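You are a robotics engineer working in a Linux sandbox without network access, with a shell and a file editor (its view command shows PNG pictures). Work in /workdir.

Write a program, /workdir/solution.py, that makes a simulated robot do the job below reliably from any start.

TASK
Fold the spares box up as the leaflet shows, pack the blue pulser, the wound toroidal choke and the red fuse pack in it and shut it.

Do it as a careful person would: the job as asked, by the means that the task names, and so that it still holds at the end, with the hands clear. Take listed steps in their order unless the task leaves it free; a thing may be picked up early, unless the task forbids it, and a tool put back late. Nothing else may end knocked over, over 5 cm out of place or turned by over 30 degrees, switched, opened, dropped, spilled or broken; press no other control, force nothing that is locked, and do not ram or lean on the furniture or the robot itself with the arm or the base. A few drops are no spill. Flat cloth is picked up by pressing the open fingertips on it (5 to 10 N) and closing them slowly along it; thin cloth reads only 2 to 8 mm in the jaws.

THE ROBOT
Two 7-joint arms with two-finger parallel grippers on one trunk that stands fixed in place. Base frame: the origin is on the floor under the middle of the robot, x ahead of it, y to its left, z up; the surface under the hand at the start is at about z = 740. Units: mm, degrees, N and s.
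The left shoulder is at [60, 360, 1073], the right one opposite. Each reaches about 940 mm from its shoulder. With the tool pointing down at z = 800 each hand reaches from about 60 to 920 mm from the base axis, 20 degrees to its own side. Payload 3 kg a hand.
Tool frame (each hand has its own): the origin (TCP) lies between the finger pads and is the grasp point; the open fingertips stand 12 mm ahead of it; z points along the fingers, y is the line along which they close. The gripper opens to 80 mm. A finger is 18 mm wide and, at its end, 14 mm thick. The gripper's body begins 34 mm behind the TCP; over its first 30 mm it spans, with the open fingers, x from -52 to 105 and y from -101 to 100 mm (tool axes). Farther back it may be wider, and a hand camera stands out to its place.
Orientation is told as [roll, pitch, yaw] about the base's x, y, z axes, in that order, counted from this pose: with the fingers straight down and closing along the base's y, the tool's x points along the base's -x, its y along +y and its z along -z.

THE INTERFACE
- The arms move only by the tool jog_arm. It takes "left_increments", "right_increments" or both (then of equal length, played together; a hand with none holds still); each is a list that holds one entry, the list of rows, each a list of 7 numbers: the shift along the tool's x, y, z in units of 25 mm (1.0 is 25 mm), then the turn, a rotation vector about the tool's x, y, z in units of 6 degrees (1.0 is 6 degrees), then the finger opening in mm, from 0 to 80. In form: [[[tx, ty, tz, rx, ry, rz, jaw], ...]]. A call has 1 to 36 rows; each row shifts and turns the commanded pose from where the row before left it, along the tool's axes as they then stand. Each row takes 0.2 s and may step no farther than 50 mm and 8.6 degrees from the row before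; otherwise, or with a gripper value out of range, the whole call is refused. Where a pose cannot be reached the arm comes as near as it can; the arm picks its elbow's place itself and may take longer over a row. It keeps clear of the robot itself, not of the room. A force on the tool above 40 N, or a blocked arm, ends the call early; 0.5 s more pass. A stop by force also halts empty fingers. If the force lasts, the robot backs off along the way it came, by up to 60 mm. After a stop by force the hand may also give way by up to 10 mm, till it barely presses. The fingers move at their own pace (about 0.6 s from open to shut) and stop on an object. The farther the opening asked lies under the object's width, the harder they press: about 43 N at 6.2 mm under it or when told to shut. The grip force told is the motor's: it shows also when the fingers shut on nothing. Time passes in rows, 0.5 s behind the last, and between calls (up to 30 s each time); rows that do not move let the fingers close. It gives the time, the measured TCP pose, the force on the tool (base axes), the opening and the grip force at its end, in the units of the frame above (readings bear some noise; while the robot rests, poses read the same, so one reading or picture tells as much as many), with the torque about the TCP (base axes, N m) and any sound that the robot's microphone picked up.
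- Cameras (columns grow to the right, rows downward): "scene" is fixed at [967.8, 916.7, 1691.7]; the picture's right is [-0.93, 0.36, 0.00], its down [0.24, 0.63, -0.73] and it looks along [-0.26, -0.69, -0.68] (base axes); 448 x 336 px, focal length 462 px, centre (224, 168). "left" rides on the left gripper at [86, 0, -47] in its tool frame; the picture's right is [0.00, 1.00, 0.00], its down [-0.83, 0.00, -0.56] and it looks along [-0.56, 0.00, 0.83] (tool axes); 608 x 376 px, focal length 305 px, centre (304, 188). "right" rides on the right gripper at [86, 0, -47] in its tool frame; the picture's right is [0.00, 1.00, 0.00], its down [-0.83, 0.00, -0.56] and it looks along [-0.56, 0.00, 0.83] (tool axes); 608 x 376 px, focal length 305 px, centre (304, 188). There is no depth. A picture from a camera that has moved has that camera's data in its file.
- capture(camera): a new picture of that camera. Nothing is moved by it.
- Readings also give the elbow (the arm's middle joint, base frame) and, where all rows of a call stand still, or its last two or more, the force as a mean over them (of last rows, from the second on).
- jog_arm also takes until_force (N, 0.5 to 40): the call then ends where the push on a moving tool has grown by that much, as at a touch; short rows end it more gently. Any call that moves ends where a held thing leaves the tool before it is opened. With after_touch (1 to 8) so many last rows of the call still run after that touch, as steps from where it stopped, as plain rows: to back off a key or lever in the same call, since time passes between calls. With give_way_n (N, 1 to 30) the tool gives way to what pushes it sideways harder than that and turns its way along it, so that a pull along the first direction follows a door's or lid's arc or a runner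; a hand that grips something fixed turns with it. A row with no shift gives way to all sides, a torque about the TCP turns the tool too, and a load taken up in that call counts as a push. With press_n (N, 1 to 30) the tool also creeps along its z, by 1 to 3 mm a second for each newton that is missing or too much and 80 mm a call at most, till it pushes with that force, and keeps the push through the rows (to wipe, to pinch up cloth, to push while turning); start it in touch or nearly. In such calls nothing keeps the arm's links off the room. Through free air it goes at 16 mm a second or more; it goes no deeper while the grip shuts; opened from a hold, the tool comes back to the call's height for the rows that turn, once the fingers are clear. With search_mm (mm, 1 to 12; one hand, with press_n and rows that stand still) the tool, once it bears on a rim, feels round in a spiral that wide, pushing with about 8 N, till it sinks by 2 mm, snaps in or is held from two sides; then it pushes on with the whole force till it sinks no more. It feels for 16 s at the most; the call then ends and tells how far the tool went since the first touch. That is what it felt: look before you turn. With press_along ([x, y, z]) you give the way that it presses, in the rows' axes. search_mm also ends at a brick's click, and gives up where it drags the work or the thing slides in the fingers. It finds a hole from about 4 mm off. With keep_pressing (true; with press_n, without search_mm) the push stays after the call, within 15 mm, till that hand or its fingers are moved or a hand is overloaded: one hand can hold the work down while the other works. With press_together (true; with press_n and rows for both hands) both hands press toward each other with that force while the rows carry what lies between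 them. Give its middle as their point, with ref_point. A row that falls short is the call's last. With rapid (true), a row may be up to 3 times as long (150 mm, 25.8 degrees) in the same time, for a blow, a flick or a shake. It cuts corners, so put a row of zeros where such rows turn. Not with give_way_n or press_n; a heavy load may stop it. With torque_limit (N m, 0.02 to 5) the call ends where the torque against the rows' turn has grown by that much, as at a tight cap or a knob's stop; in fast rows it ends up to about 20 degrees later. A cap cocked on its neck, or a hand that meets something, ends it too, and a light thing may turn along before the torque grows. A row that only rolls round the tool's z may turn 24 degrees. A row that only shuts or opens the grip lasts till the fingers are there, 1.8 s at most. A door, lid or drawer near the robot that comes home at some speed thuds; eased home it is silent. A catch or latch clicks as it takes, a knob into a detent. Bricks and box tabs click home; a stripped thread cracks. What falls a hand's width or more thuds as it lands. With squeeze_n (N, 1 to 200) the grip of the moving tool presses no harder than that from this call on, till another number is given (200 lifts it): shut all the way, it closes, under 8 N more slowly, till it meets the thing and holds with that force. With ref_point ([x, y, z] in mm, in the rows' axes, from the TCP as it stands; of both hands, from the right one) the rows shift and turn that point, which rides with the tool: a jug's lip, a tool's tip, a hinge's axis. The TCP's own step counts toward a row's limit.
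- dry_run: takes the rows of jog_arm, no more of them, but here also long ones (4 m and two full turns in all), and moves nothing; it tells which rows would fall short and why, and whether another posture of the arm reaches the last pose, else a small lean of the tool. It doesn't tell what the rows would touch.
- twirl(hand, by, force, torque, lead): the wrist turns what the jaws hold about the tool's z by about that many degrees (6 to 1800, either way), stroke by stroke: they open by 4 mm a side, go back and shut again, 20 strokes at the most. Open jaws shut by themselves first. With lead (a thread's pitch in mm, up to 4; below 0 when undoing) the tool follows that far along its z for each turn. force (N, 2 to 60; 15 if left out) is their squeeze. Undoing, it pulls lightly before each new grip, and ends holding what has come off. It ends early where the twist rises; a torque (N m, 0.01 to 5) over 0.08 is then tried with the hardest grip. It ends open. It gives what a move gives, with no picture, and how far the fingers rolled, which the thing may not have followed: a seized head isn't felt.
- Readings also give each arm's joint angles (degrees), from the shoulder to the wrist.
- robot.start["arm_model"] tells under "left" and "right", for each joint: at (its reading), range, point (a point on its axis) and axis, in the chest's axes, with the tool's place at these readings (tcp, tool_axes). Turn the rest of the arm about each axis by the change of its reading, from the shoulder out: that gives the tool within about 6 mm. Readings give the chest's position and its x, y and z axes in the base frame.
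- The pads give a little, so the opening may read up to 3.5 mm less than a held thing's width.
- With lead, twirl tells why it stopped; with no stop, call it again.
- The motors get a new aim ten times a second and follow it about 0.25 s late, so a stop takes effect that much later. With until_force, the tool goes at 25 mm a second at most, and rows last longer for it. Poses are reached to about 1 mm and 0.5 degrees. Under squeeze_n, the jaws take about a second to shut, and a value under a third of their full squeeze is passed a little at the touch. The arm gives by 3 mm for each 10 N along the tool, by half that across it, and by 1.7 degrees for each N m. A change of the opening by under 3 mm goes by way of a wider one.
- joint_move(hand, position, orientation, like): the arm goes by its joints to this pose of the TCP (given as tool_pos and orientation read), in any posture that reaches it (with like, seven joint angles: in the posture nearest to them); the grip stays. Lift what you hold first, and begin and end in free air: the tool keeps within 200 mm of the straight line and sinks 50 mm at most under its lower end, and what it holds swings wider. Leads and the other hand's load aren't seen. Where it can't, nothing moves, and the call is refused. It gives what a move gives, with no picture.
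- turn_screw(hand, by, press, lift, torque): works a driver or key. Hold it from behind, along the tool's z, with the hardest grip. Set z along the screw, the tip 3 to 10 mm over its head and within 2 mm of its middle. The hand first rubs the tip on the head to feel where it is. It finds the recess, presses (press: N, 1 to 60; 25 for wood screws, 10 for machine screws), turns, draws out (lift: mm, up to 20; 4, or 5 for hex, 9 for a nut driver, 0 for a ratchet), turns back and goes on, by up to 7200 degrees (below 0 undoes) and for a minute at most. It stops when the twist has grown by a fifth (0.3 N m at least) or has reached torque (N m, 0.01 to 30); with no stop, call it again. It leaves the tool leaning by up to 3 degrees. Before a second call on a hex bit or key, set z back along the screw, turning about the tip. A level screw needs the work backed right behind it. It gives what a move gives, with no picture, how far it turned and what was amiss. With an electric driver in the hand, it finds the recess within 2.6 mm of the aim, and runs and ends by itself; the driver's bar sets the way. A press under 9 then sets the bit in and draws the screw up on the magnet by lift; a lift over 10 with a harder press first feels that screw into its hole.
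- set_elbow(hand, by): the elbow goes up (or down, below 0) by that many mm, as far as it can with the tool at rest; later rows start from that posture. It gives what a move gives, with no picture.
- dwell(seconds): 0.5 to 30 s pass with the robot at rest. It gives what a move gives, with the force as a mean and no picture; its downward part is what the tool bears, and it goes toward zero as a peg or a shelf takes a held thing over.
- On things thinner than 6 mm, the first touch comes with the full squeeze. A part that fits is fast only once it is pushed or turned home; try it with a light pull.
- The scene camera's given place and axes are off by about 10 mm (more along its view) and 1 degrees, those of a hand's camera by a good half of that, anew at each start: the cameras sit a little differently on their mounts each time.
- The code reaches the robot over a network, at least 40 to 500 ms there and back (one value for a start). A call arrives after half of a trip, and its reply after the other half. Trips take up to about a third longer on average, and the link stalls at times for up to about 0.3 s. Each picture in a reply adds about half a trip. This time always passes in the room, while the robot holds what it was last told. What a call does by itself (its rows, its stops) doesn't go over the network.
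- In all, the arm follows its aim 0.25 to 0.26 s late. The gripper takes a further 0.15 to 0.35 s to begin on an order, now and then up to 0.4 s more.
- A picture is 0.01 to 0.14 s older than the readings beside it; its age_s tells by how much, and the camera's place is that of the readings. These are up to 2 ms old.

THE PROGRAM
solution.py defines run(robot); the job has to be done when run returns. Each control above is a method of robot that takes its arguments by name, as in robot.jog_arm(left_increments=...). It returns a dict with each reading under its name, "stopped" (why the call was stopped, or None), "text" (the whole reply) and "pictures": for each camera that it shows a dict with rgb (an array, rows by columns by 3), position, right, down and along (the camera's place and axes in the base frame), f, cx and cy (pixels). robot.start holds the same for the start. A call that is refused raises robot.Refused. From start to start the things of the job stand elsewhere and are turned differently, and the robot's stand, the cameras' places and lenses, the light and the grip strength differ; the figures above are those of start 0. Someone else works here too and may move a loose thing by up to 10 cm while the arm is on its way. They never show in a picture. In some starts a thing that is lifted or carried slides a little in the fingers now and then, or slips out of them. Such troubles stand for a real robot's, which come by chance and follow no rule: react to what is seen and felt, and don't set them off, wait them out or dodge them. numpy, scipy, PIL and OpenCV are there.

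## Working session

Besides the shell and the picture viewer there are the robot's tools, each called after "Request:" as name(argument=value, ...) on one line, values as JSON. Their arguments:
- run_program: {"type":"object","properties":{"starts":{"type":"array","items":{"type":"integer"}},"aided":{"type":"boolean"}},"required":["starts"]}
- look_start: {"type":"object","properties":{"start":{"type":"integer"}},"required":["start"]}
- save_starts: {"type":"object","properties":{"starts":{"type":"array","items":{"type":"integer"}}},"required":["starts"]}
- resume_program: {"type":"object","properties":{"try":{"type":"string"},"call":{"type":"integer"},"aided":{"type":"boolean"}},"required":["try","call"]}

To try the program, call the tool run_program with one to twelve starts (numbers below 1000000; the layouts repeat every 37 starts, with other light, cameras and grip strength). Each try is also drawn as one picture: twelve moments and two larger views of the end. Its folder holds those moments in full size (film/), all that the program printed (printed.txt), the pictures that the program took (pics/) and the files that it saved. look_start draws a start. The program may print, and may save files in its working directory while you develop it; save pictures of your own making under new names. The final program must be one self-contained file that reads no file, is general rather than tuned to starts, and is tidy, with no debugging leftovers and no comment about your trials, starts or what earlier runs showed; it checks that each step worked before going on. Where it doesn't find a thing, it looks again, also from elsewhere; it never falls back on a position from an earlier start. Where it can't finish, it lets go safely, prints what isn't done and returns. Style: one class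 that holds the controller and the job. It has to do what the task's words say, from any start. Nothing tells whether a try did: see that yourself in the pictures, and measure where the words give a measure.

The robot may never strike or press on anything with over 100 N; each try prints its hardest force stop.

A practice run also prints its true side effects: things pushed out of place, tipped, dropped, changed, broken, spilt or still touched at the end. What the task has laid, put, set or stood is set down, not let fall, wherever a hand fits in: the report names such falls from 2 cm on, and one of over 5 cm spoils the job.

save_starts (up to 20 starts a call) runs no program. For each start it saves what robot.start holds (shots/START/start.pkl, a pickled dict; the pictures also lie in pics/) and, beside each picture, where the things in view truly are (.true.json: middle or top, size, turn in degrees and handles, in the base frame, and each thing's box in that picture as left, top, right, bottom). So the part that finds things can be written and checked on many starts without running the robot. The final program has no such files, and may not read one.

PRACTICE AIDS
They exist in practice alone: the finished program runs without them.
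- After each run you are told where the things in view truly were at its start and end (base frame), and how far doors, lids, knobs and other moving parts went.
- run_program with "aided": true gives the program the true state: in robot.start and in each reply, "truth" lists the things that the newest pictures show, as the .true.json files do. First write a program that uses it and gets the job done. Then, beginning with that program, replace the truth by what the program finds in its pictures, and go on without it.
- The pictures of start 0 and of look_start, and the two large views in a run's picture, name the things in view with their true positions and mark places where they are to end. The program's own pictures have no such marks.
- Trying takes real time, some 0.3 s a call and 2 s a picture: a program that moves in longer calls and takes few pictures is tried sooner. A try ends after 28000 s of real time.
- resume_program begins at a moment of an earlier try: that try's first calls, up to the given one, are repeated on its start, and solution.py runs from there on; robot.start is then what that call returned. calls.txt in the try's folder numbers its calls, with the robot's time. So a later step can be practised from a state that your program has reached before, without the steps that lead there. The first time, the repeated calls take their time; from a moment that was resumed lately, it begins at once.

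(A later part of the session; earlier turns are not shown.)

Request:
run_program(starts=[32,25,13,35,20,11,22,17], aided=true)

```text
start 32: the program ran to its end; ended at 636 s after 295 calls; force stops 1, the hardest at 40 N; side effects: none; picture: runs/081_start32/film.png
truly, at the start (base frame, mm): spares box middle [547.0, 3.0, 741.0], turned -16.0 degrees; blue pulser middle [688.0, -129.0, 750.0], turned -130.0 degrees; spares box inside top [547.0, 4.0, 743.0], turned -16.0 degrees; wound toroidal choke middle [794.0, 117.0, 750.0], turned -22.0 degrees; red fuse pack middle [556.0, -258.0, 750.0], turned 1.0 degrees; spares box lid middle [603.0, 196.0, 741.0], turned to -0.0 degrees (shut 90.0, open 0.0); spares box left lid wing middle [512.0, 226.0, 741.0], turned to 0.0 degrees (shut 90.0, open 0.0); spares box back wall middle [576.0, 102.0, 741.0], turned to -0.0 degrees (shut 90.0, open 0.0); spares box left back ear middle [474.0, 131.0, 741.0], turned to 0.0 degrees (shut 90.0, open 0.0); spares box lid flap middle [629.0, 286.0, 741.0], turned to 0.0 degrees (shut 90.0, open 0.0); spares box right lid wing middle [696.0, 172.0, 741.0], turned to 0.0 degrees (shut 90.0, open 0.0); spares box right back ear middle [677.0, 72.0, 741.0], turned to 0.0 degrees (shut 90.0, open 0.0); leaflet middle [855.0, -192.0, 873.0], turned -135.0 degrees; spares box right front ear middle [619.0, -128.0, 741.0], turned to -0.0 degrees (shut 90.0, open 0.0); spares box inner wall middle [503.0, -149.0, 741.0], turned to 0.0 degrees (shut 90.0, open 0.0); spares box left side middle [445.0, 32.0, 741.0], turned to 0.0 degrees (shut 90.0, open 0.0)
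truly, at the end (base frame, mm): spares box middle [533.0, -90.0, 741.0], turned -21.0 degrees; blue pulser middle [535.0, -131.0, 753.0], turned -30.0 degrees; red fuse pack middle [504.0, -73.0, 753.0], turned -117.0 degrees; spares box lid flap middle [515.0, -135.0, 805.0], turned to 45.8 degrees (shut 90.0, open 0.0); spares box lid middle [547.0, -53.0, 796.0], turned to 116.6 degrees (shut 90.0, open 0.0); spares box wall top middle [506.0, -161.0, 790.0], turned to 75.2 degrees (shut 90.0, open 0.0); spares box inner wall middle [507.0, -157.0, 768.0], turned to 103.7 degrees (shut 90.0, open 0.0); spares box front wall middle [505.0, -164.0, 766.0], turned to 89.6 degrees (shut 90.0, open 0.0); spares box left side middle [456.0, -60.0, 766.0], turned to 88.3 degrees (shut 90.0, open 0.0); spares box left front ear middle [456.0, -141.0, 766.0], turned to 90.0 degrees (shut 90.0, open 0.0); spares box right side middle [610.0, -119.0, 766.0], turned to 88.2 degrees (shut 90.0, open 0.0); spares box back wall middle [567.0, -1.0, 760.0], turned to 48.7 degrees (shut 90.0, open 0.0); leaflet middle [855.0, -192.0, 873.0], turned -135.0 degrees
truly, parts that move: spares box lid turns from 90 (shut) to 0 (open) degrees: -0 at the start, -1.1 to 121.6 on the way, 116.6 at the end; spares box left lid wing turns from 90 (shut) to 0 (open) degrees: 0 at the start, -0.1 to 172 on the way, 104.1 at the end; spares box back wall turns from 90 (shut) to 0 (open) degrees: -0 at the start, -0.9 to 90.5 on the way, 48.7 at the end; spares box left back ear turns from 90 (shut) to 0 (open) degrees: 0 at the start, -34.2 to 172 on the way, 172 at the end; spares box lid flap turns from 90 (shut) to 0 (open) degrees: 0 at the start, 0 to 93.2 on the way, 45.8 at the end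; spares box right lid wing turns from 90 (shut) to 0 (open) degrees: 0 at the start, 0 to 170.6 on the way, 104 at the end; spares box right back ear turns from 90 (shut) to 0 (open) degrees: 0 at the start, -32.1 to 94 on the way, 84.7 at the end; spares box right front ear turns from 90 (shut) to 0 (open) degrees: -0 at the start, -32.1 to 90.9 on the way, 90 at the end

start 25: the program ran to its end; ended at 679 s after 284 calls; force stops 1, the hardest at 40 N; side effects: none; picture: runs/081_start25/film.png
truly, at the start (base frame, mm): spares box middle [541.0, -37.0, 741.0], turned -80.0 degrees; blue pulser middle [769.0, -202.0, 750.0], turned -125.0 degrees; spares box inside top [542.0, -37.0, 743.0], turned -80.0 degrees; wound toroidal choke middle [679.0, -194.0, 750.0], turned -137.0 degrees; red fuse pack middle [263.0, -281.0, 750.0], turned -46.0 degrees; leaflet middle [531.0, -386.0, 873.0], turned 176.0 degrees; spares box right front ear middle [455.0, -159.0, 741.0], turned to -0.0 degrees (shut 90.0, open 0.0); spares box left front ear middle [420.0, 50.0, 741.0], turned to -0.0 degrees (shut 90.0, open 0.0); spares box left side middle [523.0, 67.0, 741.0], turned to 0.0 degrees (shut 90.0, open 0.0); spares box front wall middle [439.0, -54.0, 741.0], turned to -0.0 degrees (shut 90.0, open 0.0); spares box wall top middle [412.0, -59.0, 741.0], turned to -0.0 degrees (shut 90.0, open 0.0); spares box inner wall middle [385.0, -63.0, 741.0], turned to 0.0 degrees (shut 90.0, open 0.0); spares box right side middle [558.0, -141.0, 741.0], turned to 0.0 degrees (shut 90.0, open 0.0); spares box left back ear middle [624.0, 84.0, 741.0], turned to 0.0 degrees (shut 90.0, open 0.0); spares box back wall middle [642.0, -20.0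, 741.0], turned to -0.0 degrees (shut 90.0, open 0.0); spares box right back ear middle [659.0, -124.0, 741.0], turned to 0.0 degrees (shut 90.0, open 0.0)
truly, at the end (base frame, mm): spares box middle [433.0, -70.0, 741.0], turned -79.0 degrees; spares box lid middle [440.0, -69.0, 786.0], turned to 94.8 degrees (shut 90.0, open 0.0); spares box wall top middle [359.0, -85.0, 790.0], turned to 80.0 degrees (shut 90.0, open 0.0); spares box inner wall middle [362.0, -84.0, 767.0], turned to 99.1 degrees (shut 90.0, open 0.0); spares box left lid wing middle [424.0, 4.0, 768.0], turned to 98.4 degrees (shut 90.0, open 0.0); spares box lid flap middle [367.0, -83.0, 764.0], turned to 85.0 degrees (shut 90.0, open 0.0); spares box front wall middle [355.0, -85.0, 766.0], turned to 89.5 degrees (shut 90.0, open 0.0); spares box left side middle [418.0, 10.0, 766.0], turned to 89.7 degrees (shut 90.0, open 0.0); spares box right lid wing middle [452.0, -142.0, 768.0], turned to 98.4 degrees (shut 90.0, open 0.0); spares box right side middle [449.0, -150.0, 766.0], turned to 89.7 degrees (shut 90.0, open 0.0); spares box back wall middle [512.0, -55.0, 766.0], turned to 87.6 degrees (shut 90.0, open 0.0); leaflet middle [531.0, -386.0, 873.0], turned 176.0 degrees
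truly, parts that move: spares box right front ear turns from 90 (shut) to 0 (open) degrees: -0 at the start, -57.1 to 90.2 on the way, 89.6 at the end; spares box left front ear turns from 90 (shut) to 0 (open) degrees: -0 at the start, -54.1 to 92.2 on the way, 89.6 at the end; spares box left side turns from 90 (shut) to 0 (open) degrees: 0 at the start, 0 to 153.6 on the way, 89.7 at the end; spares box front wall turns from 90 (shut) to 0 (open) degrees: -0 at the start, -0.2 to 90.7 on the way, 89.5 at the end; spares box wall top turns from 90 (shut) to 0 (open) degrees: -0 at the start, -0 to 86.3 on the way, 80 at the end; spares box inner wall turns from 90 (shut) to 0 (open) degrees: 0 at the start, 0 to 130.1 on the way, 99.1 at the end; spares box right side turns from 90 (shut) to 0 (open) degrees: 0 at the start, 0 to 154.5 on the way, 89.7 at the end; spares box left back ear turns from 90 (shut) to 0 (open) degrees: 0 at the start, -54.1 to 90.4 on the way, 89.4 at the end

start 13: the program ran to its end; ended at 572 s after 250 calls; force stops 2, the hardest at 51 N; side effects: none; picture: runs/081_start13/film.png
truly, at the start (base frame, mm): spares box middle [489.0, 21.0, 741.0], turned -77.0 degrees; blue pulser middle [872.0, -201.0, 750.0], turned -12.0 degrees; spares box inside top [491.0, 21.0, 743.0], turned -77.0 degrees; wound toroidal choke middle [572.0, -197.0, 750.0], turned -163.0 degrees; red fuse pack middle [324.0, -141.0, 750.0], turned 79.0 degrees; leaflet middle [586.0, -344.0, 873.0], turned -180.0 degrees; spares box left back ear middle [566.0, 146.0, 741.0], turned to 0.0 degrees (shut 90.0, open 0.0); spares box back wall middle [590.0, 43.0, 741.0], turned to -0.0 degrees (shut 90.0, open 0.0); spares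 box left lid wing middle [668.0, 158.0, 741.0], turned to 0.0 degrees (shut 90.0, open 0.0); spares box left side middle [466.0, 124.0, 741.0], turned to 0.0 degrees (shut 90.0, open 0.0); spares box lid middle [686.0, 65.0, 741.0], turned to -0.0 degrees (shut 90.0, open 0.0); spares box right back ear middle [612.0, -60.0, 741.0], turned to 0.0 degrees (shut 90.0, open 0.0); spares box right lid wing middle [709.0, -28.0, 741.0], turned to 0.0 degrees (shut 90.0, open 0.0); spares box lid flap middle [777.0, 85.0, 741.0], turned to 0.0 degrees (shut 90.0, open 0.0); spares box left front ear middle [364.0, 101.0, 741.0], turned to -0.0 degrees (shut 90.0, open 0.0); spares box right side middle [512.0, -82.0, 741.0], turned to 0.0 degrees (shut 90.0, open 0.0)
truly, at the end (base frame, mm): spares box middle [423.0, 2.0, 741.0], turned -77.0 degrees; spares box lid middle [428.0, 3.0, 789.0], turned to 91.0 degrees (shut 90.0, open 0.0); spares box wall top middle [348.0, -15.0, 790.0], turned to 81.7 degrees (shut 90.0, open 0.0); spares box left lid wing middle [409.0, 75.0, 771.0], turned to 98.3 degrees (shut 90.0, open 0.0); spares box lid flap middle [356.0, -14.0, 769.0], turned to 89.1 degrees (shut 90.0, open 0.0); spares box inner wall middle [352.0, -14.0, 767.0], turned to 97.4 degrees (shut 90.0, open 0.0); spares box left side middle [405.0, 81.0, 766.0], turned to 89.2 degrees (shut 90.0, open 0.0); spares box front wall middle [345.0, -16.0, 766.0], turned to 89.5 degrees (shut 90.0, open 0.0); spares box right lid wing middle [441.0, -70.0, 771.0], turned to 98.7 degrees (shut 90.0, open 0.0); spares box back wall middle [500.0, 19.0, 766.0], turned to 89.5 degrees (shut 90.0, open 0.0); spares box right side middle [440.0, -78.0, 766.0], turned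 to 90.9 degrees (shut 90.0, open 0.0); leaflet middle [586.0, -344.0, 873.0], turned -180.0 degrees
truly, parts that move: spares box left back ear turns from 90 (shut) to 0 (open) degrees: 0 at the start, -52 to 93 on the way, 89.5 at the end; spares box back wall turns from 90 (shut) to 0 (open) degrees: -0 at the start, -1.3 to 90.5 on the way, 89.5 at the end; spares box left lid wing turns from 90 (shut) to 0 (open) degrees: 0 at the start, 0 to 171.9 on the way, 98.3 at the end; spares box left side turns from 90 (shut) to 0 (open) degrees: 0 at the start, 0 to 153 on the way, 89.2 at the end; spares box lid turns from 90 (shut) to 0 (open) degrees: -0 at the start, -0.9 to 91 on the way, 91 at the end; spares box right back ear turns from 90 (shut) to 0 (open) degrees: 0 at the start, -63.5 to 95.9 on the way, 89.6 at the end; spares box right lid wing turns from 90 (shut) to 0 (open) degrees: 0 at the start, 0 to 172 on the way, 98.7 at the end; spares box lid flap turns from 90 (shut) to 0 (open) degrees: 0 at the start, 0 to 120.3 on the way, 89.1 at the end

start 35: the program ran to its end; ended at 366 s after 143 calls; force stops 4, the hardest at 50 N; side effects: none; picture: runs/081_start35/film.png
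truly, at the start (base frame, mm): spares box middle [564.0, -86.0, 741.0], turned 68.0 degrees; blue pulser middle [800.0, -240.0, 750.0], turned -124.0 degrees; spares box inside top [562.0, -85.0, 743.0], turned 68.0 degrees; wound toroidal choke middle [384.0, -225.0, 750.0], turned -16.0 degrees; red fuse pack middle [494.0, -259.0, 750.0], turned 123.0 degrees; leaflet middle [556.0, -417.0, 873.0], turned -176.0 degrees; spares box right lid wing middle [411.0, 80.0, 741.0], turned to 0.0 degrees (shut 90.0, open 0.0); spares box lid middle [378.0, -9.0, 741.0], turned to 0.0 degrees (shut 90.0, open 0.0); spares box right back ear middle [509.0, 51.0, 741.0], turned to 0.0 degrees (shut 90.0, open 0.0); spares box back wall middle [468.0, -47.0, 741.0], turned to -0.0 degrees (shut 90.0, open 0.0); spares box lid flap middle [291.0, 26.0, 741.0], turned to -0.0 degrees (shut 90.0, open 0.0); spares box left lid wing middle [338.0, -96.0, 741.0], turned to 0.0 degrees (shut 90.0, open 0.0); spares box left back ear middle [429.0, -144.0, 741.0], turned to 0.0 degrees (shut 90.0, open 0.0); spares box right side middle [604.0, 12.0, 741.0], turned to 0.0 degrees (shut 90.0, open 0.0); spares box left front ear middle [620.0, -224.0, 741.0], turned to -0.0 degrees (shut 90.0, open 0.0); spares box left side middle [523.0, -184.0, 741.0], turned to -0.0 degrees (shut 90.0, open 0.0)
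truly, at the end (base frame, mm): spares box middle [559.0, -85.0, 742.0], turned 54.0 degrees; blue pulser middle [800.0, -240.0, 750.0], turned -124.0 degrees; spares box inside top [557.0, -84.0, 743.0], turned 54.0 degrees; wound toroidal choke middle [384.0, -225.0, 750.0], turned -16.0 degrees; red fuse pack middle [494.0, -259.0, 750.0], turned 123.0 degrees; spares box left front ear middle [587.0, -172.0, 768.0], turned to 94.0 degrees (shut 90.0, open 0.0); spares box left side middle [510.0, -152.0, 766.0], turned to 85.6 degrees (shut 90.0, open 0.0); spares box right back ear middle [527.0, 17.0, 771.0], turned to 69.0 degrees (shut 90.0, open 0.0); spares box left back ear middle [463.0, -85.0, 768.0], turned to 85.3 degrees (shut 90.0, open 0.0); spares box inner wall middle [640.0, -144.0, 753.0], turned to 83.2 degrees (shut 90.0, open 0.0); spares box back wall middle [475.0, -24.0, 742.0], turned to -0.1 degrees (shut 90.0, open 0.0); spares box lid middle [396.0, 33.0, 741.0], turned to 0.1 degrees (shut 90.0, open 0.0); spares box front wall middle [642.0, -145.0, 746.0], turned to 11.7 degrees (shut 90.0, open 0.0); spares box right front ear middle [655.0, -80.0, 772.0], turned to 89.9 degrees (shut 90.0, open 0.0); spares box wall top middle [660.0, -158.0, 755.0], turned to 95.3 degrees (shut 90.0, open 0.0); spares box left lid wing middle [337.0, -42.0, 742.0], turned to 0.1 degrees (shut 90.0, open 0.0)
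truly, parts that move: spares box right lid wing turns from 90 (shut) to 0 (open) degrees: 0 at the start, 0 to 0.3 on the way, 0.3 at the end; spares box lid turns from 90 (shut) to 0 (open) degrees: 0 at the start, -1.4 to 3.2 on the way, 0.1 at the end; spares box right back ear turns from 90 (shut) to 0 (open) degrees: 0 at the start, -45.3 to 90.3 on the way, 69 at the end; spares box back wall turns from 90 (shut) to 0 (open) degrees: -0 at the start, -2.3 to 3.4 on the way, -0.1 at the end; spares box lid flap turns from 90 (shut) to 0 (open) degrees: -0 at the start, -0 to -0 on the way, -0 at the end; spares box left lid wing turns from 90 (shut) to 0 (open) degrees: 0 at the start, 0 to 0.1 on the way, 0.1 at the end; spares box left back ear turns from 90 (shut) to 0 (open) degrees: 0 at the start, -56.9 to 142.4 on the way, 85.3 at the end; spares box right side turns from 90 (shut) to 0 (open) degrees: 0 at the start, 0 to 151.3 on the way, 80.4 at the end

start 20: the program ran to its end; ended at 347 s after 139 calls; force stops 12, the hardest at 42 N; side effects: none; picture: runs/081_start20/film.png
truly, at the start (base frame, mm): spares box middle [504.0, -36.0, 741.0], turned -112.0 degrees; blue pulser middle [821.0, -183.0, 750.0], turned 78.0 degrees; spares box inside top [506.0, -37.0, 743.0], turned -112.0 degrees; wound toroidal choke middle [586.0, -227.0, 750.0], turned -120.0 degrees; red fuse pack middle [439.0, -223.0, 750.0], turned -123.0 degrees; leaflet middle [607.0, -408.0, 873.0], turned 174.0 degrees; spares box left back ear middle [640.0, 22.0, 741.0], turned to 0.0 degrees (shut 90.0, open 0.0); spares box left side middle [545.0, 62.0, 741.0], turned to 0.0 degrees (shut 90.0, open 0.0); spares box left lid wing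 middle [730.0, -26.0, 741.0], turned to 0.0 degrees (shut 90.0, open 0.0); spares box right back ear middle [559.0, -173.0, 741.0], turned to 0.0 degrees (shut 90.0, open 0.0); spares box right side middle [464.0, -134.0, 741.0], turned to 0.0 degrees (shut 90.0, open 0.0); spares box back wall middle [600.0, -75.0, 741.0], turned to -0.0 degrees (shut 90.0, open 0.0); spares box left front ear middle [448.0, 102.0, 741.0], turned to -0.0 degrees (shut 90.0, open 0.0); spares box right front ear middle [367.0, -93.0, 741.0], turned to -0.0 degrees (shut 90.0, open 0.0); spares box lid middle [690.0, -113.0, 741.0], turned to 0.0 degrees (shut 90.0, open 0.0); spares box right lid wing middle [657.0, -202.0, 741.0], turned to 0.0 degrees (shut 90.0, open 0.0)
truly, at the end (base frame, mm): spares box middle [447.0, 1.0, 742.0], turned -113.0 degrees; blue pulser middle [830.0, -187.0, 750.0], turned 67.0 degrees; spares box inside top [448.0, 1.0, 743.0], turned -113.0 degrees; wound toroidal choke middle [596.0, -229.0, 750.0], turned -117.0 degrees; red fuse pack middle [439.0, -223.0, 750.0], turned -123.0 degrees; spares box left lid wing middle [672.0, 8.0, 742.0], turned to 0.2 degrees (shut 90.0, open 0.0); spares box right lid wing middle [597.0, -167.0, 742.0], turned to 0.3 degrees (shut 90.0, open 0.0); spares box lid middle [632.0, -78.0, 741.0], turned to 0.0 degrees (shut 90.0, open 0.0); spares box lid flap middle [706.0, -111.0, 760.0], turned to 67.0 degrees (shut 90.0, open 0.0); spares box left back ear middle [541.0, 21.0, 766.0], turned to 82.9 degrees (shut 90.0, open 0.0); spares box back wall middle [542.0, -40.0, 742.0], turned to -0.0 degrees (shut 90.0, open 0.0); spares box right back ear middle [496.0, -80.0, 766.0], turned to 85.9 degrees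 (shut 90.0, open 0.0); leaflet middle [607.0, -408.0, 873.0], turned 174.0 degrees; spares box left side middle [479.0, 77.0, 766.0], turned to 89.0 degrees (shut 90.0, open 0.0); spares box right side middle [414.0, -74.0, 766.0], turned to 89.0 degrees (shut 90.0, open 0.0); spares box wall top middle [377.0, 32.0, 790.0], turned to 82.1 degrees (shut 90.0, open 0.0)
truly, parts that move: spares box left back ear turns from 90 (shut) to 0 (open) degrees: 0 at the start, -60.8 to 93.9 on the way, 82.9 at the end; spares box left side turns from 90 (shut) to 0 (open) degrees: 0 at the start, 0 to 155.6 on the way, 89 at the end; spares box left lid wing turns from 90 (shut) to 0 (open) degrees: 0 at the start, 0 to 0.2 on the way, 0.2 at the end; spares box right back ear turns from 90 (shut) to 0 (open) degrees: 0 at the start, -39.3 to 94.2 on the way, 85.9 at the end; spares box right side turns from 90 (shut) to 0 (open) degrees: 0 at the start, 0 to 149.7 on the way, 89 at the end; spares box back wall turns from 90 (shut) to 0 (open) degrees: -0 at the start, -1.1 to 0.6 on the way, -0 at the end; spares box left front ear turns from 90 (shut) to 0 (open) degrees: -0 at the start, -60.8 to 90 on the way, 89.6 at the end; spares box right front ear turns from 90 (shut) to 0 (open) degrees: -0 at the start, -39.3 to 90.2 on the way, 89.6 at the end

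start 11: the program ran to its end; ended at 678 s after 297 calls; force stops 2, the hardest at 40 N; side effects: none; picture: runs/081_start11/film.png
truly, at the start (base frame, mm): spares box middle [593.0, 61.0, 741.0], turned -19.0 degrees; blue pulser middle [875.0, 195.0, 750.0], turned 27.0 degrees; spares box inside top [593.0, 63.0, 743.0], turned -19.0 degrees; wound toroidal choke middle [619.0, -191.0, 750.0], turned 50.0 degrees; red fuse pack middle [805.0, 23.0, 750.0], turned -92.0 degrees; spares box inner wall middle [542.0, -88.0, 741.0], turned to 0.0 degrees (shut 90.0, open 0.0); spares box wall top middle [551.0, -62.0, 741.0], turned to -0.0 degrees (shut 90.0, open 0.0); spares box left lid wing middle [569.0, 285.0, 741.0], turned to 0.0 degrees (shut 90.0, open 0.0); spares box front wall middle [559.0, -37.0, 741.0], turned to -0.0 degrees (shut 90.0, open 0.0); spares box left back ear middle [526.0, 193.0, 741.0], turned to 0.0 degrees (shut 90.0, open 0.0); spares box right front ear middle [659.0, -72.0, 741.0], turned to -0.0 degrees (shut 90.0, open 0.0); spares box left front ear middle [459.0, -4.0, 741.0], turned to -0.0 degrees (shut 90.0, open 0.0); spares box lid middle [658.0, 252.0, 741.0], turned to -0.0 degrees (shut 90.0, open 0.0); spares box back wall middle [626.0, 159.0, 741.0], turned to -0.0 degrees (shut 90.0, open 0.0); spares box left side middle [493.0, 95.0, 741.0], turned to 0.0 degrees (shut 90.0, open 0.0); spares box lid flap middle [688.0, 340.0, 741.0], turned to 0.0 degrees (shut 90.0, open 0.0)
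truly, at the end (base frame, mm): spares box middle [560.0, -82.0, 741.0], turned -24.0 degrees; spares box lid middle [563.0, -76.0, 789.0], turned to 91.4 degrees (shut 90.0, open 0.0); spares box wall top middle [529.0, -151.0, 790.0], turned to 78.8 degrees (shut 90.0, open 0.0); spares box lid flap middle [532.0, -144.0, 769.0], turned to 88.6 degrees (shut 90.0, open 0.0); spares box inner wall middle [531.0, -148.0, 767.0], turned to 100.2 degrees (shut 90.0, open 0.0); spares box left lid wing middle [494.0, -49.0, 771.0], turned to 98.8 degrees (shut 90.0, open 0.0); spares box front wall middle [528.0, -154.0, 766.0], turned to 89.5 degrees (shut 90.0, open 0.0); spares box right lid wing middle [629.0, -110.0, 771.0], turned to 98.2 degrees (shut 90.0, open 0.0); spares box left side middle [486.0, -48.0, 766.0], turned to 89.2 degrees (shut 90.0, open 0.0); spares box right side middle [635.0, -115.0, 766.0], turned to 89.4 degrees (shut 90.0, open 0.0); spares box back wall middle [593.0, -9.0, 766.0], turned to 89.0 degrees (shut 90.0, open 0.0); leaflet middle [923.0, -127.0, 873.0], turned -132.0 degrees
truly, parts that move: spares box inner wall turns from 90 (shut) to 0 (open) degrees: 0 at the start, 0 to 131.6 on the way, 100.2 at the end; spares box wall top turns from 90 (shut) to 0 (open) degrees: -0 at the start, -0 to 83 on the way, 78.8 at the end; spares box left lid wing turns from 90 (shut) to 0 (open) degrees: 0 at the start, 0 to 172 on the way, 98.8 at the end; spares box front wall turns from 90 (shut) to 0 (open) degrees: -0 at the start, -0.1 to 90.7 on the way, 89.5 at the end; spares box left back ear turns from 90 (shut) to 0 (open) degrees: 0 at the start, -42.7 to 94.3 on the way, 89.5 at the end; spares box right front ear turns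 from 90 (shut) to 0 (open) degrees: -0 at the start, -56.1 to 90.4 on the way, 89.6 at the end; spares box left front ear turns from 90 (shut) to 0 (open) degrees: -0 at the start, -42.7 to 91 on the way, 89.6 at the end; spares box lid turns from 90 (shut) to 0 (open) degrees: -0 at the start, -1.3 to 91.4 on the way, 91.4 at the end

start 22: the program ran to its end; ended at 356 s after 134 calls; force stops 3, the hardest at 42 N; side effects: none; picture: runs/081_start22/film.png
truly, at the start (base frame, mm): spares box middle [417.0, 5.0, 741.0], turned -65.0 degrees; blue pulser middle [834.0, -250.0, 750.0], turned 176.0 degrees; spares box inside top [418.0, 6.0, 743.0], turned -65.0 degrees; wound toroidal choke middle [573.0, -161.0, 750.0], turned 178.0 degrees; red fuse pack middle [294.0, -193.0, 750.0], turned -1.0 degrees; leaflet middle [508.0, -371.0, 873.0], turned 179.0 degrees; spares box back wall middle [510.0, 50.0, 741.0], turned to -0.0 degrees (shut 90.0, open 0.0); spares box left back ear middle [464.0, 145.0, 741.0], turned to 0.0 degrees (shut 90.0, open 0.0); spares box left side middle [372.0, 101.0, 741.0], turned to 0.0 degrees (shut 90.0, open 0.0); spares box lid middle [599.0, 92.0, 741.0], turned to -0.0 degrees (shut 90.0, open 0.0); spares box right back ear middle [555.0, -46.0, 741.0], turned to 0.0 degrees (shut 90.0, open 0.0); spares box left lid wing middle [561.0, 179.0, 741.0], turned to 0.0 degrees (shut 90.0, open 0.0); spares box right side middle [462.0, -90.0, 741.0], turned to -0.0 degrees (shut 90.0, open 0.0); spares box right lid wing middle [642.0, 7.0, 741.0], turned to 0.0 degrees (shut 90.0, open 0.0); spares box front wall middle [324.0, -39.0, 741.0], turned to -0.0 degrees (shut 90.0, open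 0.0); spares box left front ear middle [277.0, 56.0, 741.0], turned to -0.0 degrees (shut 90.0, open 0.0)
truly, at the end (base frame, mm): spares box middle [368.0, -60.0, 741.0], turned -74.0 degrees; blue pulser middle [834.0, -250.0, 750.0], turned 176.0 degrees; spares box inside top [369.0, -59.0, 743.0], turned -74.0 degrees; wound toroidal choke middle [573.0, -161.0, 750.0], turned 178.0 degrees; spares box left lid wing middle [541.0, 79.0, 757.0], turned to 59.1 degrees (shut 90.0, open 0.0); spares box lid middle [561.0, -5.0, 742.0], turned to -0.0 degrees (shut 90.0, open 0.0); spares box lid flap middle [641.0, 17.0, 759.0], turned to 64.1 degrees (shut 90.0, open 0.0); spares box right lid wing middle [590.0, -96.0, 742.0], turned to 1.3 degrees (shut 90.0, open 0.0); spares box right back ear middle [458.0, -91.0, 765.0], turned to 85.0 degrees (shut 90.0, open 0.0); spares box back wall middle [467.0, -32.0, 742.0], turned to 0.0 degrees (shut 90.0, open 0.0); spares box left back ear middle [428.0, 14.0, 766.0], turned to 85.3 degrees (shut 90.0, open 0.0); spares box left side middle [345.0, 19.0, 766.0], turned to 89.3 degrees (shut 90.0, open 0.0); spares box right side middle [390.0, -138.0, 766.0], turned to 90.0 degrees (shut 90.0, open 0.0); spares box wall top middle [294.0, -81.0, 790.0], turned to 85.6 degrees (shut 90.0, open 0.0); spares box inner wall middle [298.0, -79.0, 766.0], turned to 93.5 degrees (shut 90.0, open 0.0); leaflet middle [508.0, -371.0, 873.0], turned 179.0 degrees
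truly, parts that move: spares box back wall turns from 90 (shut) to 0 (open) degrees: -0 at the start, -0.8 to 0.6 on the way, 0 at the end; spares box left back ear turns from 90 (shut) to 0 (open) degrees: 0 at the start, -51.4 to 94.5 on the way, 85.3 at the end; spares box left side turns from 90 (shut) to 0 (open) degrees: 0 at the start, 0 to 152.8 on the way, 89.3 at the end; spares box lid turns from 90 (shut) to 0 (open) degrees: -0 at the start, -0.1 to 0.7 on the way, -0 at the end; spares box right back ear turns from 90 (shut) to 0 (open) degrees: 0 at the start, -66.8 to 91.4 on the way, 85 at the end; spares box left lid wing turns from 90 (shut) to 0 (open) degrees: 0 at the start, 0 to 110.2 on the way, 59.1 at the end; spares box right side turns from 90 (shut) to 0 (open) degrees: -0 at the start, -0 to 157.5 on the way, 90 at the end; spares box right lid wing turns from 90 (shut) to 0 (open) degrees: 0 at the start, 0 to 1.3 on the way, 1.3 at the end

start 17: the program ran to its end; ended at 600 s after 275 calls; force stops 5, the hardest at 40 N; side effects: none; picture: runs/081_start17/film.png
truly, at the start (base frame, mm): spares box middle [503.0, 60.0, 741.0], turned -24.0 degrees; blue pulser middle [933.0, 292.0, 750.0], turned -18.0 degrees; spares box inside top [503.0, 62.0, 743.0], turned -24.0 degrees; wound toroidal choke middle [752.0, 45.0, 750.0], turned -107.0 degrees; red fuse pack middle [605.0, -214.0, 750.0], turned 125.0 degrees; spares box right front ear middle [556.0, -79.0, 741.0], turned to -0.0 degrees (shut 90.0, open 0.0); spares box inner wall middle [438.0, -83.0, 741.0], turned to -0.0 degrees (shut 90.0, open 0.0); spares box wall top middle [449.0, -59.0, 741.0], turned to -0.0 degrees (shut 90.0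, open 0.0); spares box front wall middle [460.0, -34.0, 741.0], turned to -0.0 degrees (shut 90.0, open 0.0); spares box right side middle [599.0, 17.0, 741.0], turned to 0.0 degrees (shut 90.0, open 0.0); spares box lid middle [585.0, 244.0, 741.0], turned to -0.0 degrees (shut 90.0, open 0.0); spares box lid flap middle [623.0, 329.0, 741.0], turned to 0.0 degrees (shut 90.0, open 0.0); spares box right lid wing middle [673.0, 208.0, 741.0], turned to 0.0 degrees (shut 90.0, open 0.0); spares box left lid wing middle [499.0, 286.0, 741.0], turned to 0.0 degrees (shut 90.0, open 0.0); spares box left front ear middle [363.0, 8.0, 741.0], turned to -0.0 degrees (shut 90.0, open 0.0); spares box back wall middle [545.0, 155.0, 741.0], turned to -0.0 degrees (shut 90.0, open 0.0)
truly, at the end (base frame, mm): spares box middle [478.0, -13.0, 741.0], turned -27.0 degrees; blue pulser middle [481.0, -54.0, 753.0], turned -118.0 degrees; spares box inside top [479.0, -11.0, 743.0], turned -27.0 degrees; wound toroidal choke middle [504.0, -7.0, 753.0], turned -122.0 degrees; red fuse pack middle [449.0, 13.0, 753.0], turned -22.0 degrees; spares box lid flap middle [530.0, 90.0, 919.0], turned to 59.9 degrees (shut 90.0, open 0.0); spares box wall top middle [445.0, -81.0, 790.0], turned to 82.9 degrees (shut 90.0, open 0.0); spares box left lid wing middle [461.0, 118.0, 839.0], turned to 98.6 degrees (shut 90.0, open 0.0); spares box lid middle [535.0, 101.0, 835.0], turned to 63.4 degrees (shut 90.0, open 0.0); spares box right lid wing middle [594.0, 52.0, 839.0], turned to 98.5 degrees (shut 90.0, open 0.0); spares box inner wall middle [446.0, -77.0, 767.0], turned to 96.2 degrees (shut 90.0, open 0.0); spares box front wall middle [443.0, -84.0, 766.0], turned to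 89.5 degrees (shut 90.0, open 0.0); spares box left side middle [406.0, 23.0, 766.0], turned to 91.6 degrees (shut 90.0, open 0.0); spares box right side middle [551.0, -49.0, 766.0], turned to 91.6 degrees (shut 90.0, open 0.0); spares box left back ear middle [462.0, 75.0, 765.0], turned to 98.9 degrees (shut 90.0, open 0.0); spares box right back ear middle [559.0, 27.0, 765.0], turned to 98.4 degrees (shut 90.0, open 0.0)
truly, parts that move: spares box right front ear turns from 90 (shut) to 0 (open) degrees: -0 at the start, -35.6 to 95.3 on the way, 89.6 at the end; spares box inner wall turns from 90 (shut) to 0 (open) degrees: -0 at the start, -0 to 129.6 on the way, 96.2 at the end; spares box wall top turns from 90 (shut) to 0 (open) degrees: -0 at the start, -0 to 87.4 on the way, 82.9 at the end; spares box front wall turns from 90 (shut) to 0 (open) degrees: -0 at the start, -0.1 to 90.6 on the way, 89.5 at the end; spares box right side turns from 90 (shut) to 0 (open) degrees: 0 at the start, 0 to 148.8 on the way, 91.6 at the end; spares box lid turns from 90 (shut) to 0 (open) degrees: -0 at the start, -1 to 113.3 on the way, 63.4 at the end; spares box lid flap turns from 90 (shut) to 0 (open) degrees: 0 at the start, 0 to 89.5 on the way, 59.9 at the end; spares box right lid wing turns from 90 (shut) to 0 (open) degrees: 0 at the start, 0 to 172 on the way, 98.5 at the end
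```

```bash
cd /workdir && dev/S 081
```

```text
== 081_start11
  #192 part // pulser True [-1.2 -2.2 -22.2] least0.86
  end LS88 RS89 RF90 RB85 LF90 LB90 WT79 IW100 FW91 FL89 LW99 RW98 LID91 BW90
== 081_start13
  #120 fold_panel t322 A[-132.1 199.9 -0.7] F[-1 0 -1] w30 | // stopped in row 8 (left hand): th
  #228 part // pack True [0.9 -6. -0.5] least0.6
  #241 shut_lid t558 A[-19.7 -11.5 92.7] F[0 2 2] w39 | box=[2 -1]1t0 LID=68 FL=99 // stopped in row 4 (left hand): th
  #250 fit // q0.80 err[-3.4 0.1 -0.6]
  end LS90 RS90 RF90 RB87 LF90 LB90 WT82 IW97 FW89 FL89 LW98 RW99 LID91 BW90
== 081_start17
  #6 part // pulser True [6.1 8. -6.2] least0.45
  #158 part // pulser True [7.9 9.2 -2.7] least0.86
  #185 part // pulser True [3.1 6.1 -0.8] least0.6
  #245 shut_lid t540 B[9. -93.5 66.4] F[0 0 -1] w30 | // stopped in row 8 (left hand): the arm was blocked (hand on something outside)
  left q[44. 23. -4. 126. 44. 34. -115.] e[209. 229. 1333.] right q[161. -29. -125. 151. 44. -13. -80.] e[264. -359. 1330.]
  #246 shut_lid t542 B[8.1 -90.1 65.1] F[2 -6 -3] w30 A[-7.2 -12.8 91.4] F[-3 6 7] w40 | FL=63 // right hand out of reach, : row 6 (row 6: the arm would meet the other arm; short by 4.0 mm and 0.0 degrees)
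  left q[32. 23. 8. 127. 38. 32. -111.] e[221. 248. 1331.] right q[163. -29. -126. 150. 44. -14. -80.] e[264. -353. 1329.]
  shutting the lid: a hand could not reach its place
  #250 fit // q0.79 err[0.5 1. 0.2] BW46/90 FL75/58
  #257 shut_lid t568 B[6.6 -83.2 66.2] F[1 0 0] w30 | // right hand out of reach, : row 9 (row 9: the arm would meet the other arm; short by 3.0 mm and 0.0 degrees)
  left q[25. 24. 16. 128. 33. 29. -107.] e[232. 253. 1332.] right q[163. -28. -127. 151. 40. -13. -75.] e[262. -353. 1331.]
  #258 shut_lid t568 B[6.5 -83.2 66.3] F[0 0 -1] w30 | // right hand out of reach, : row 1 (row 1: the arm would meet the other arm; short by 6.0 mm and 0.0 degrees)
  left q[25. 24. 16. 128. 33. 29. -107.] e[232. 253. 1332.] right q[163. -28. -127. 151. 40. -13. -75.] e[262. -353. 1331.]
  shutting the lid: a hand could not reach its place
  #262 fit // q0.83 err[1. -0. 0.5] LID39/84
  #270 shut_lid t592 B[6.9 -79.8 64.5] F[0 -1 1] w30 | // right hand out of reach, : row 1 (row 1: the arm would meet the other arm; short by 4.0 mm and 0.0 degrees)
  left q[7. 26. 32. 128. 17. 26. -96.] e[257. 291. 1326.] right q[164. -28. -128. 150. 38. -13. -74.] e[264. -348. 1326.]
  shutting the lid: a hand could not reach its place
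  #274 fit // q0.82 err[0.9 0.1 0.5] BW22/8
  Not done: shutting the lid, and all that follows it.
  end LS92 RS92 RF90 RB98 LF90 LB99 WT84 IW95 FW90 FL60 LW99 RW98 LID63 BW8
== 081_start20
  #116 hold_and_reach t301 A[-131.3 199.2 20.3] F[0 -1 5] w30 B[49.3 191.9 24.8] F[-1 0 -1] w60 | // stopped in row 5 (right hand): t
  #117 hold_and_reach t303 A[-133.3 199.1 20. ] F[1 0 2] w33 B[48.3 191.4 19.9] F[1 0 -1] w60 | // stopped in row 7 (right hand): t
  #119 skim_table t307 A[-127.5 206.6 19.5] F[1 -1 4] w30 | box=[1 1]0t0 // stopped in row 4 (right hand): t
  #120 skim_table t314 A[-130.7 203. 19.7] F[-1 -2 6] w32 B[47.1 194.4 4.9] F[1 -2 5] w60 | // stopped in row 29 (right hand):
  #121 skim_table t316 A[-129.1 205.6 19.6] F[0 -1 5] w29 B[47.4 195.3 4.8] F[0 1 4] w60 | box=[2 2]0t0 // stopped in row 8 (right hand): t
  folding a wing: a hand was stopped
  #126 hold_and_reach t324 A[-130.7 200.3 20.4] F[0 1 2] w32 B[48.8 191.2 22.1] F[0 0 -1] w60 | // stopped in row 5 (right hand): t
  #127 hold_and_reach t326 A[-131.6 199.1 20.4] F[0 0 2] w35 B[47.7 191.4 22.6] F[1 0 0] w60 | // stopped in row 7 (right hand): t
  #128 hold_and_reach t329 A[-130.6 201.8 19.7] F[0 -1 4] w32 B[47. 193.3 4.9] F[0 1 3] w60 | // stopped in row 11 (right hand):
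  folding a wing: a hand was stopped
  #133 hold_and_reach t336 A[-131.4 200.8 20.3] F[0 1 3] w30 B[49. 190.5 21.8] F[1 0 -2] w60 | // stopped in row 5 (right hand): t
  #134 hold_and_reach t338 A[-131.2 201. 20.4] F[-1 0 2] w33 B[45.4 191.6 21.6] F[0 0 0] w60 | // stopped in row 7 (right hand): t
  #135 hold_and_reach t341 A[-130.1 203.6 19.4] F[-2 0 4] w33 B[47.8 193. 4.8] F[2 0 2] w60 | box=[0 2]1t0 // stopped in row 11 (right hand):
  folding a wing: a hand was stopped
  Not done: folding a wing, and all that follows it.
  end LS89 RS90 RF90 RB83 LF90 LB85 WT82 IW97 FW90 FL67
== 081_start22
  #117 fold_panel t322 A[-79.5 200.9 26.2] F[-4 1 0] w30 | box=[0 2]-1t0 LW=106 // left hand out of reach, : row 15 (row 15: the arm would meet the other arm; short by 4.0 mm and 0.0 degrees)
  left q[-9. 31. 28. 138. -39. 9. -11.] e[286. 359. 1305.] right q[-109. -50. 142. 106. 61. 45. -121.] e[202. -107. 1223.]
  folding a wing: a hand could not reach its place
  #123 fold_panel t336 A[-77.8 199.6 29.3] F[-5 1 0] w30 | box=[-1 1]-0t0 IW=94 LW=108 // left hand out of reach, : row 15 (row 15: the arm would meet the other arm; short by 5.0 mm and 0.0 degrees)
  left q[-14. 35. 34. 133. -45. 14. -10.] e[303. 371. 1291.] right q[-110. -49. 142. 109. 63. 44. -122.] e[204. -113. 1228.]
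  folding a wing: a hand could not reach its place
  #128 hold_and_reach t345 A[-130.3 199.6 18. ] F[-1 0 0] w30 B[47. 192.8 4.9] F[0 3 4] w60 | box=[-1 1]0t0 // stopped in row 11 (right hand):
  #130 fold_panel t351 A[-76.1 200. 28.9] F[-4 0 0] w30 | LW=110 // left hand out of reach, : row 16 (row 16: the arm would meet the other arm; short by 4.0 mm and 0.0 degrees)
  left q[-16. 38. 38. 130. -49. 18. -10.] e[314. 378. 1282.] right q[-110. -49. 141. 110. 64. 44. -121.] e[208. -112. 1232.]
  folding a wing: a hand could not reach its place
  Not done: folding a wing, and all that follows it.
  end LS89 RS90 RF90 RB85 LF90 LB86 WT86 IW94 FW89 FL64 LW59
== 081_start25
  #6 part // pack True [-1.8 1.7 34.2] least0.45
  #141 raise_lid t424 A[-45.6 121. 204.2] F[0 0 1] w3 | RB=88 LID=11 FL=34 // left hand out of reach, : row 16 (row 16: the arm would meet the other arm; short by 16.0 mm and 2.0 degrees)
  left q[22. 13. 17. 125. -40. 34. -9.] e[185. 282. 1360.] right q[-99. -25. 150. 147. 116. 2. -72.] e[133. -170. 1329.]
  packing the wound toroidal choke: the grasp missed
  #228 travel t576 B[92.9 -40.9 268.5] F[0 0 1] w72 | // the right forearm leant on something, up to 23 N
  #256 part // pack True [1.1 -7.6 -0.9] least0.6
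  end LS90 RS90 RF90 RB90 LF90 LB89 WT80 IW99 FW89 FL85 LW99 RW99 LID95 BW88
== 081_start32
  #168 fit // q0.74 err[2.1 0.5 -0.1] FW79/90 LW113/99 slope259/268
  #177 fit // q0.77 err[-0.2 0.4 -0.4] FW80/90 slope259/268
  #197 part // pulser True [3.8 12.5 -0.5] least0.6
  #201 fit // q0.83 err[0.3 -1.5 -0.4] FW81/90
  #207 part // choke False [-3.3 -2.3 6.2] least0.6
  #255 shut_lid t564 B[8. -94.3 65.8] F[-1 -3 -1] w30 | box=[1 -6]1t0 FL=64 // right hand out of reach, : row 7 (row 7: the arm would meet the other arm; short by 4.0 mm and 0.0 degrees)
  left q[23. 34. 19. 111. 20. 31. -90.] e[273. 243. 1293.] right q[-26. 26. 49. 146. 40. -0. -92.] e[257. -387. 1329.]
  shutting the lid: a hand could not reach its place
  #259 fit // q0.78 err[-0.3 -1.2 -0.2] BW36/90 LID47/35 FL85/59
  #259 part // pulser True [9.2 21.8 -1.3] least0.86
  #267 shut_lid t589 B[7.1 -72.9 64.6] F[0 -1 0] w30 | // stopped in row 3 (left hand): the arm was blocked (arm near the other arm)
  left q[24. 35. 19. 110. 20. 31. -90.] e[271. 235. 1286.] right q[-27. 28. 48. 146. 26. -1. -80.] e[268. -394. 1325.]
  shutting the lid: a hand was stopped
  #271 fit // q0.83 err[-0.2 0.7 0.1] LID37/80 FL61/92
  #295 fit // q0.76 err[0.5 -2.4 -0.2] LB86/172 BW87/49 LID91/117 FL98/46
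  end LS89 RS88 RF90 RB85 LF90 LB172 WT76 IW103 FW91 FL46 LW104 RW104 LID117 BW8
== 081_start35
  #110 roll_front t289 B[24.9 -80.9 41.5] F[4 0 4] w51 | box=[2 -2]-0t0 FW=64 WT=53 IW=68 // stopped in row 16 (right hand):
  #111 roll_front t291 B[22.5 -82.7 40.6] F[1 -1 5] w40 A[-1.4 72.5 47.1] F[-1 0 3] w61 | box=[1 -8]-0t0 RF=91 LB=80 RB=84 FW=69 WT=23 IW=99 // stopped in row 6 (right hand): t
  #112 roll_front t293 B[22.1 -78.5 36.3] F[2 0 5] w45 A[-1.1 73.3 46.2] F[0 0 3] w61 | box=[1 -10]1t0 RF=97 LB=77 FW=74 WT=47 IW=76 // stopped in row 6 (right hand): t
  locking the inner wall: a hand was stopped
  #115 fit // q0.32 err[-27.2 17.1 -1.8] LF72/88 RF77/88 FW84/68 slope142/186
  #116 fit // q0.40 err[-66.4 12.7 -15.4] LS80/89 FW80/67 slope113/184
  #126 roll_front t329 B[14.9 -71.6 23.5] F[-1 1 1] w35 | box=[-30 -8]2t0 LS=88 LF=92 RF=92 LB=69 RB=101 WT=80 IW=85 // stopped in row 4 (right hand): t
  #141 fit // q0.48 err[-20. 12.7 -0.4] LB82/69 RB70/85 FW79/12 slope118/190
  Not done: locking the inner wall, and all that follows it.
  end LS80 RS86 RF94 RB86 LF90 LB69 WT96 IW83 FW12 BW0 LID0
```

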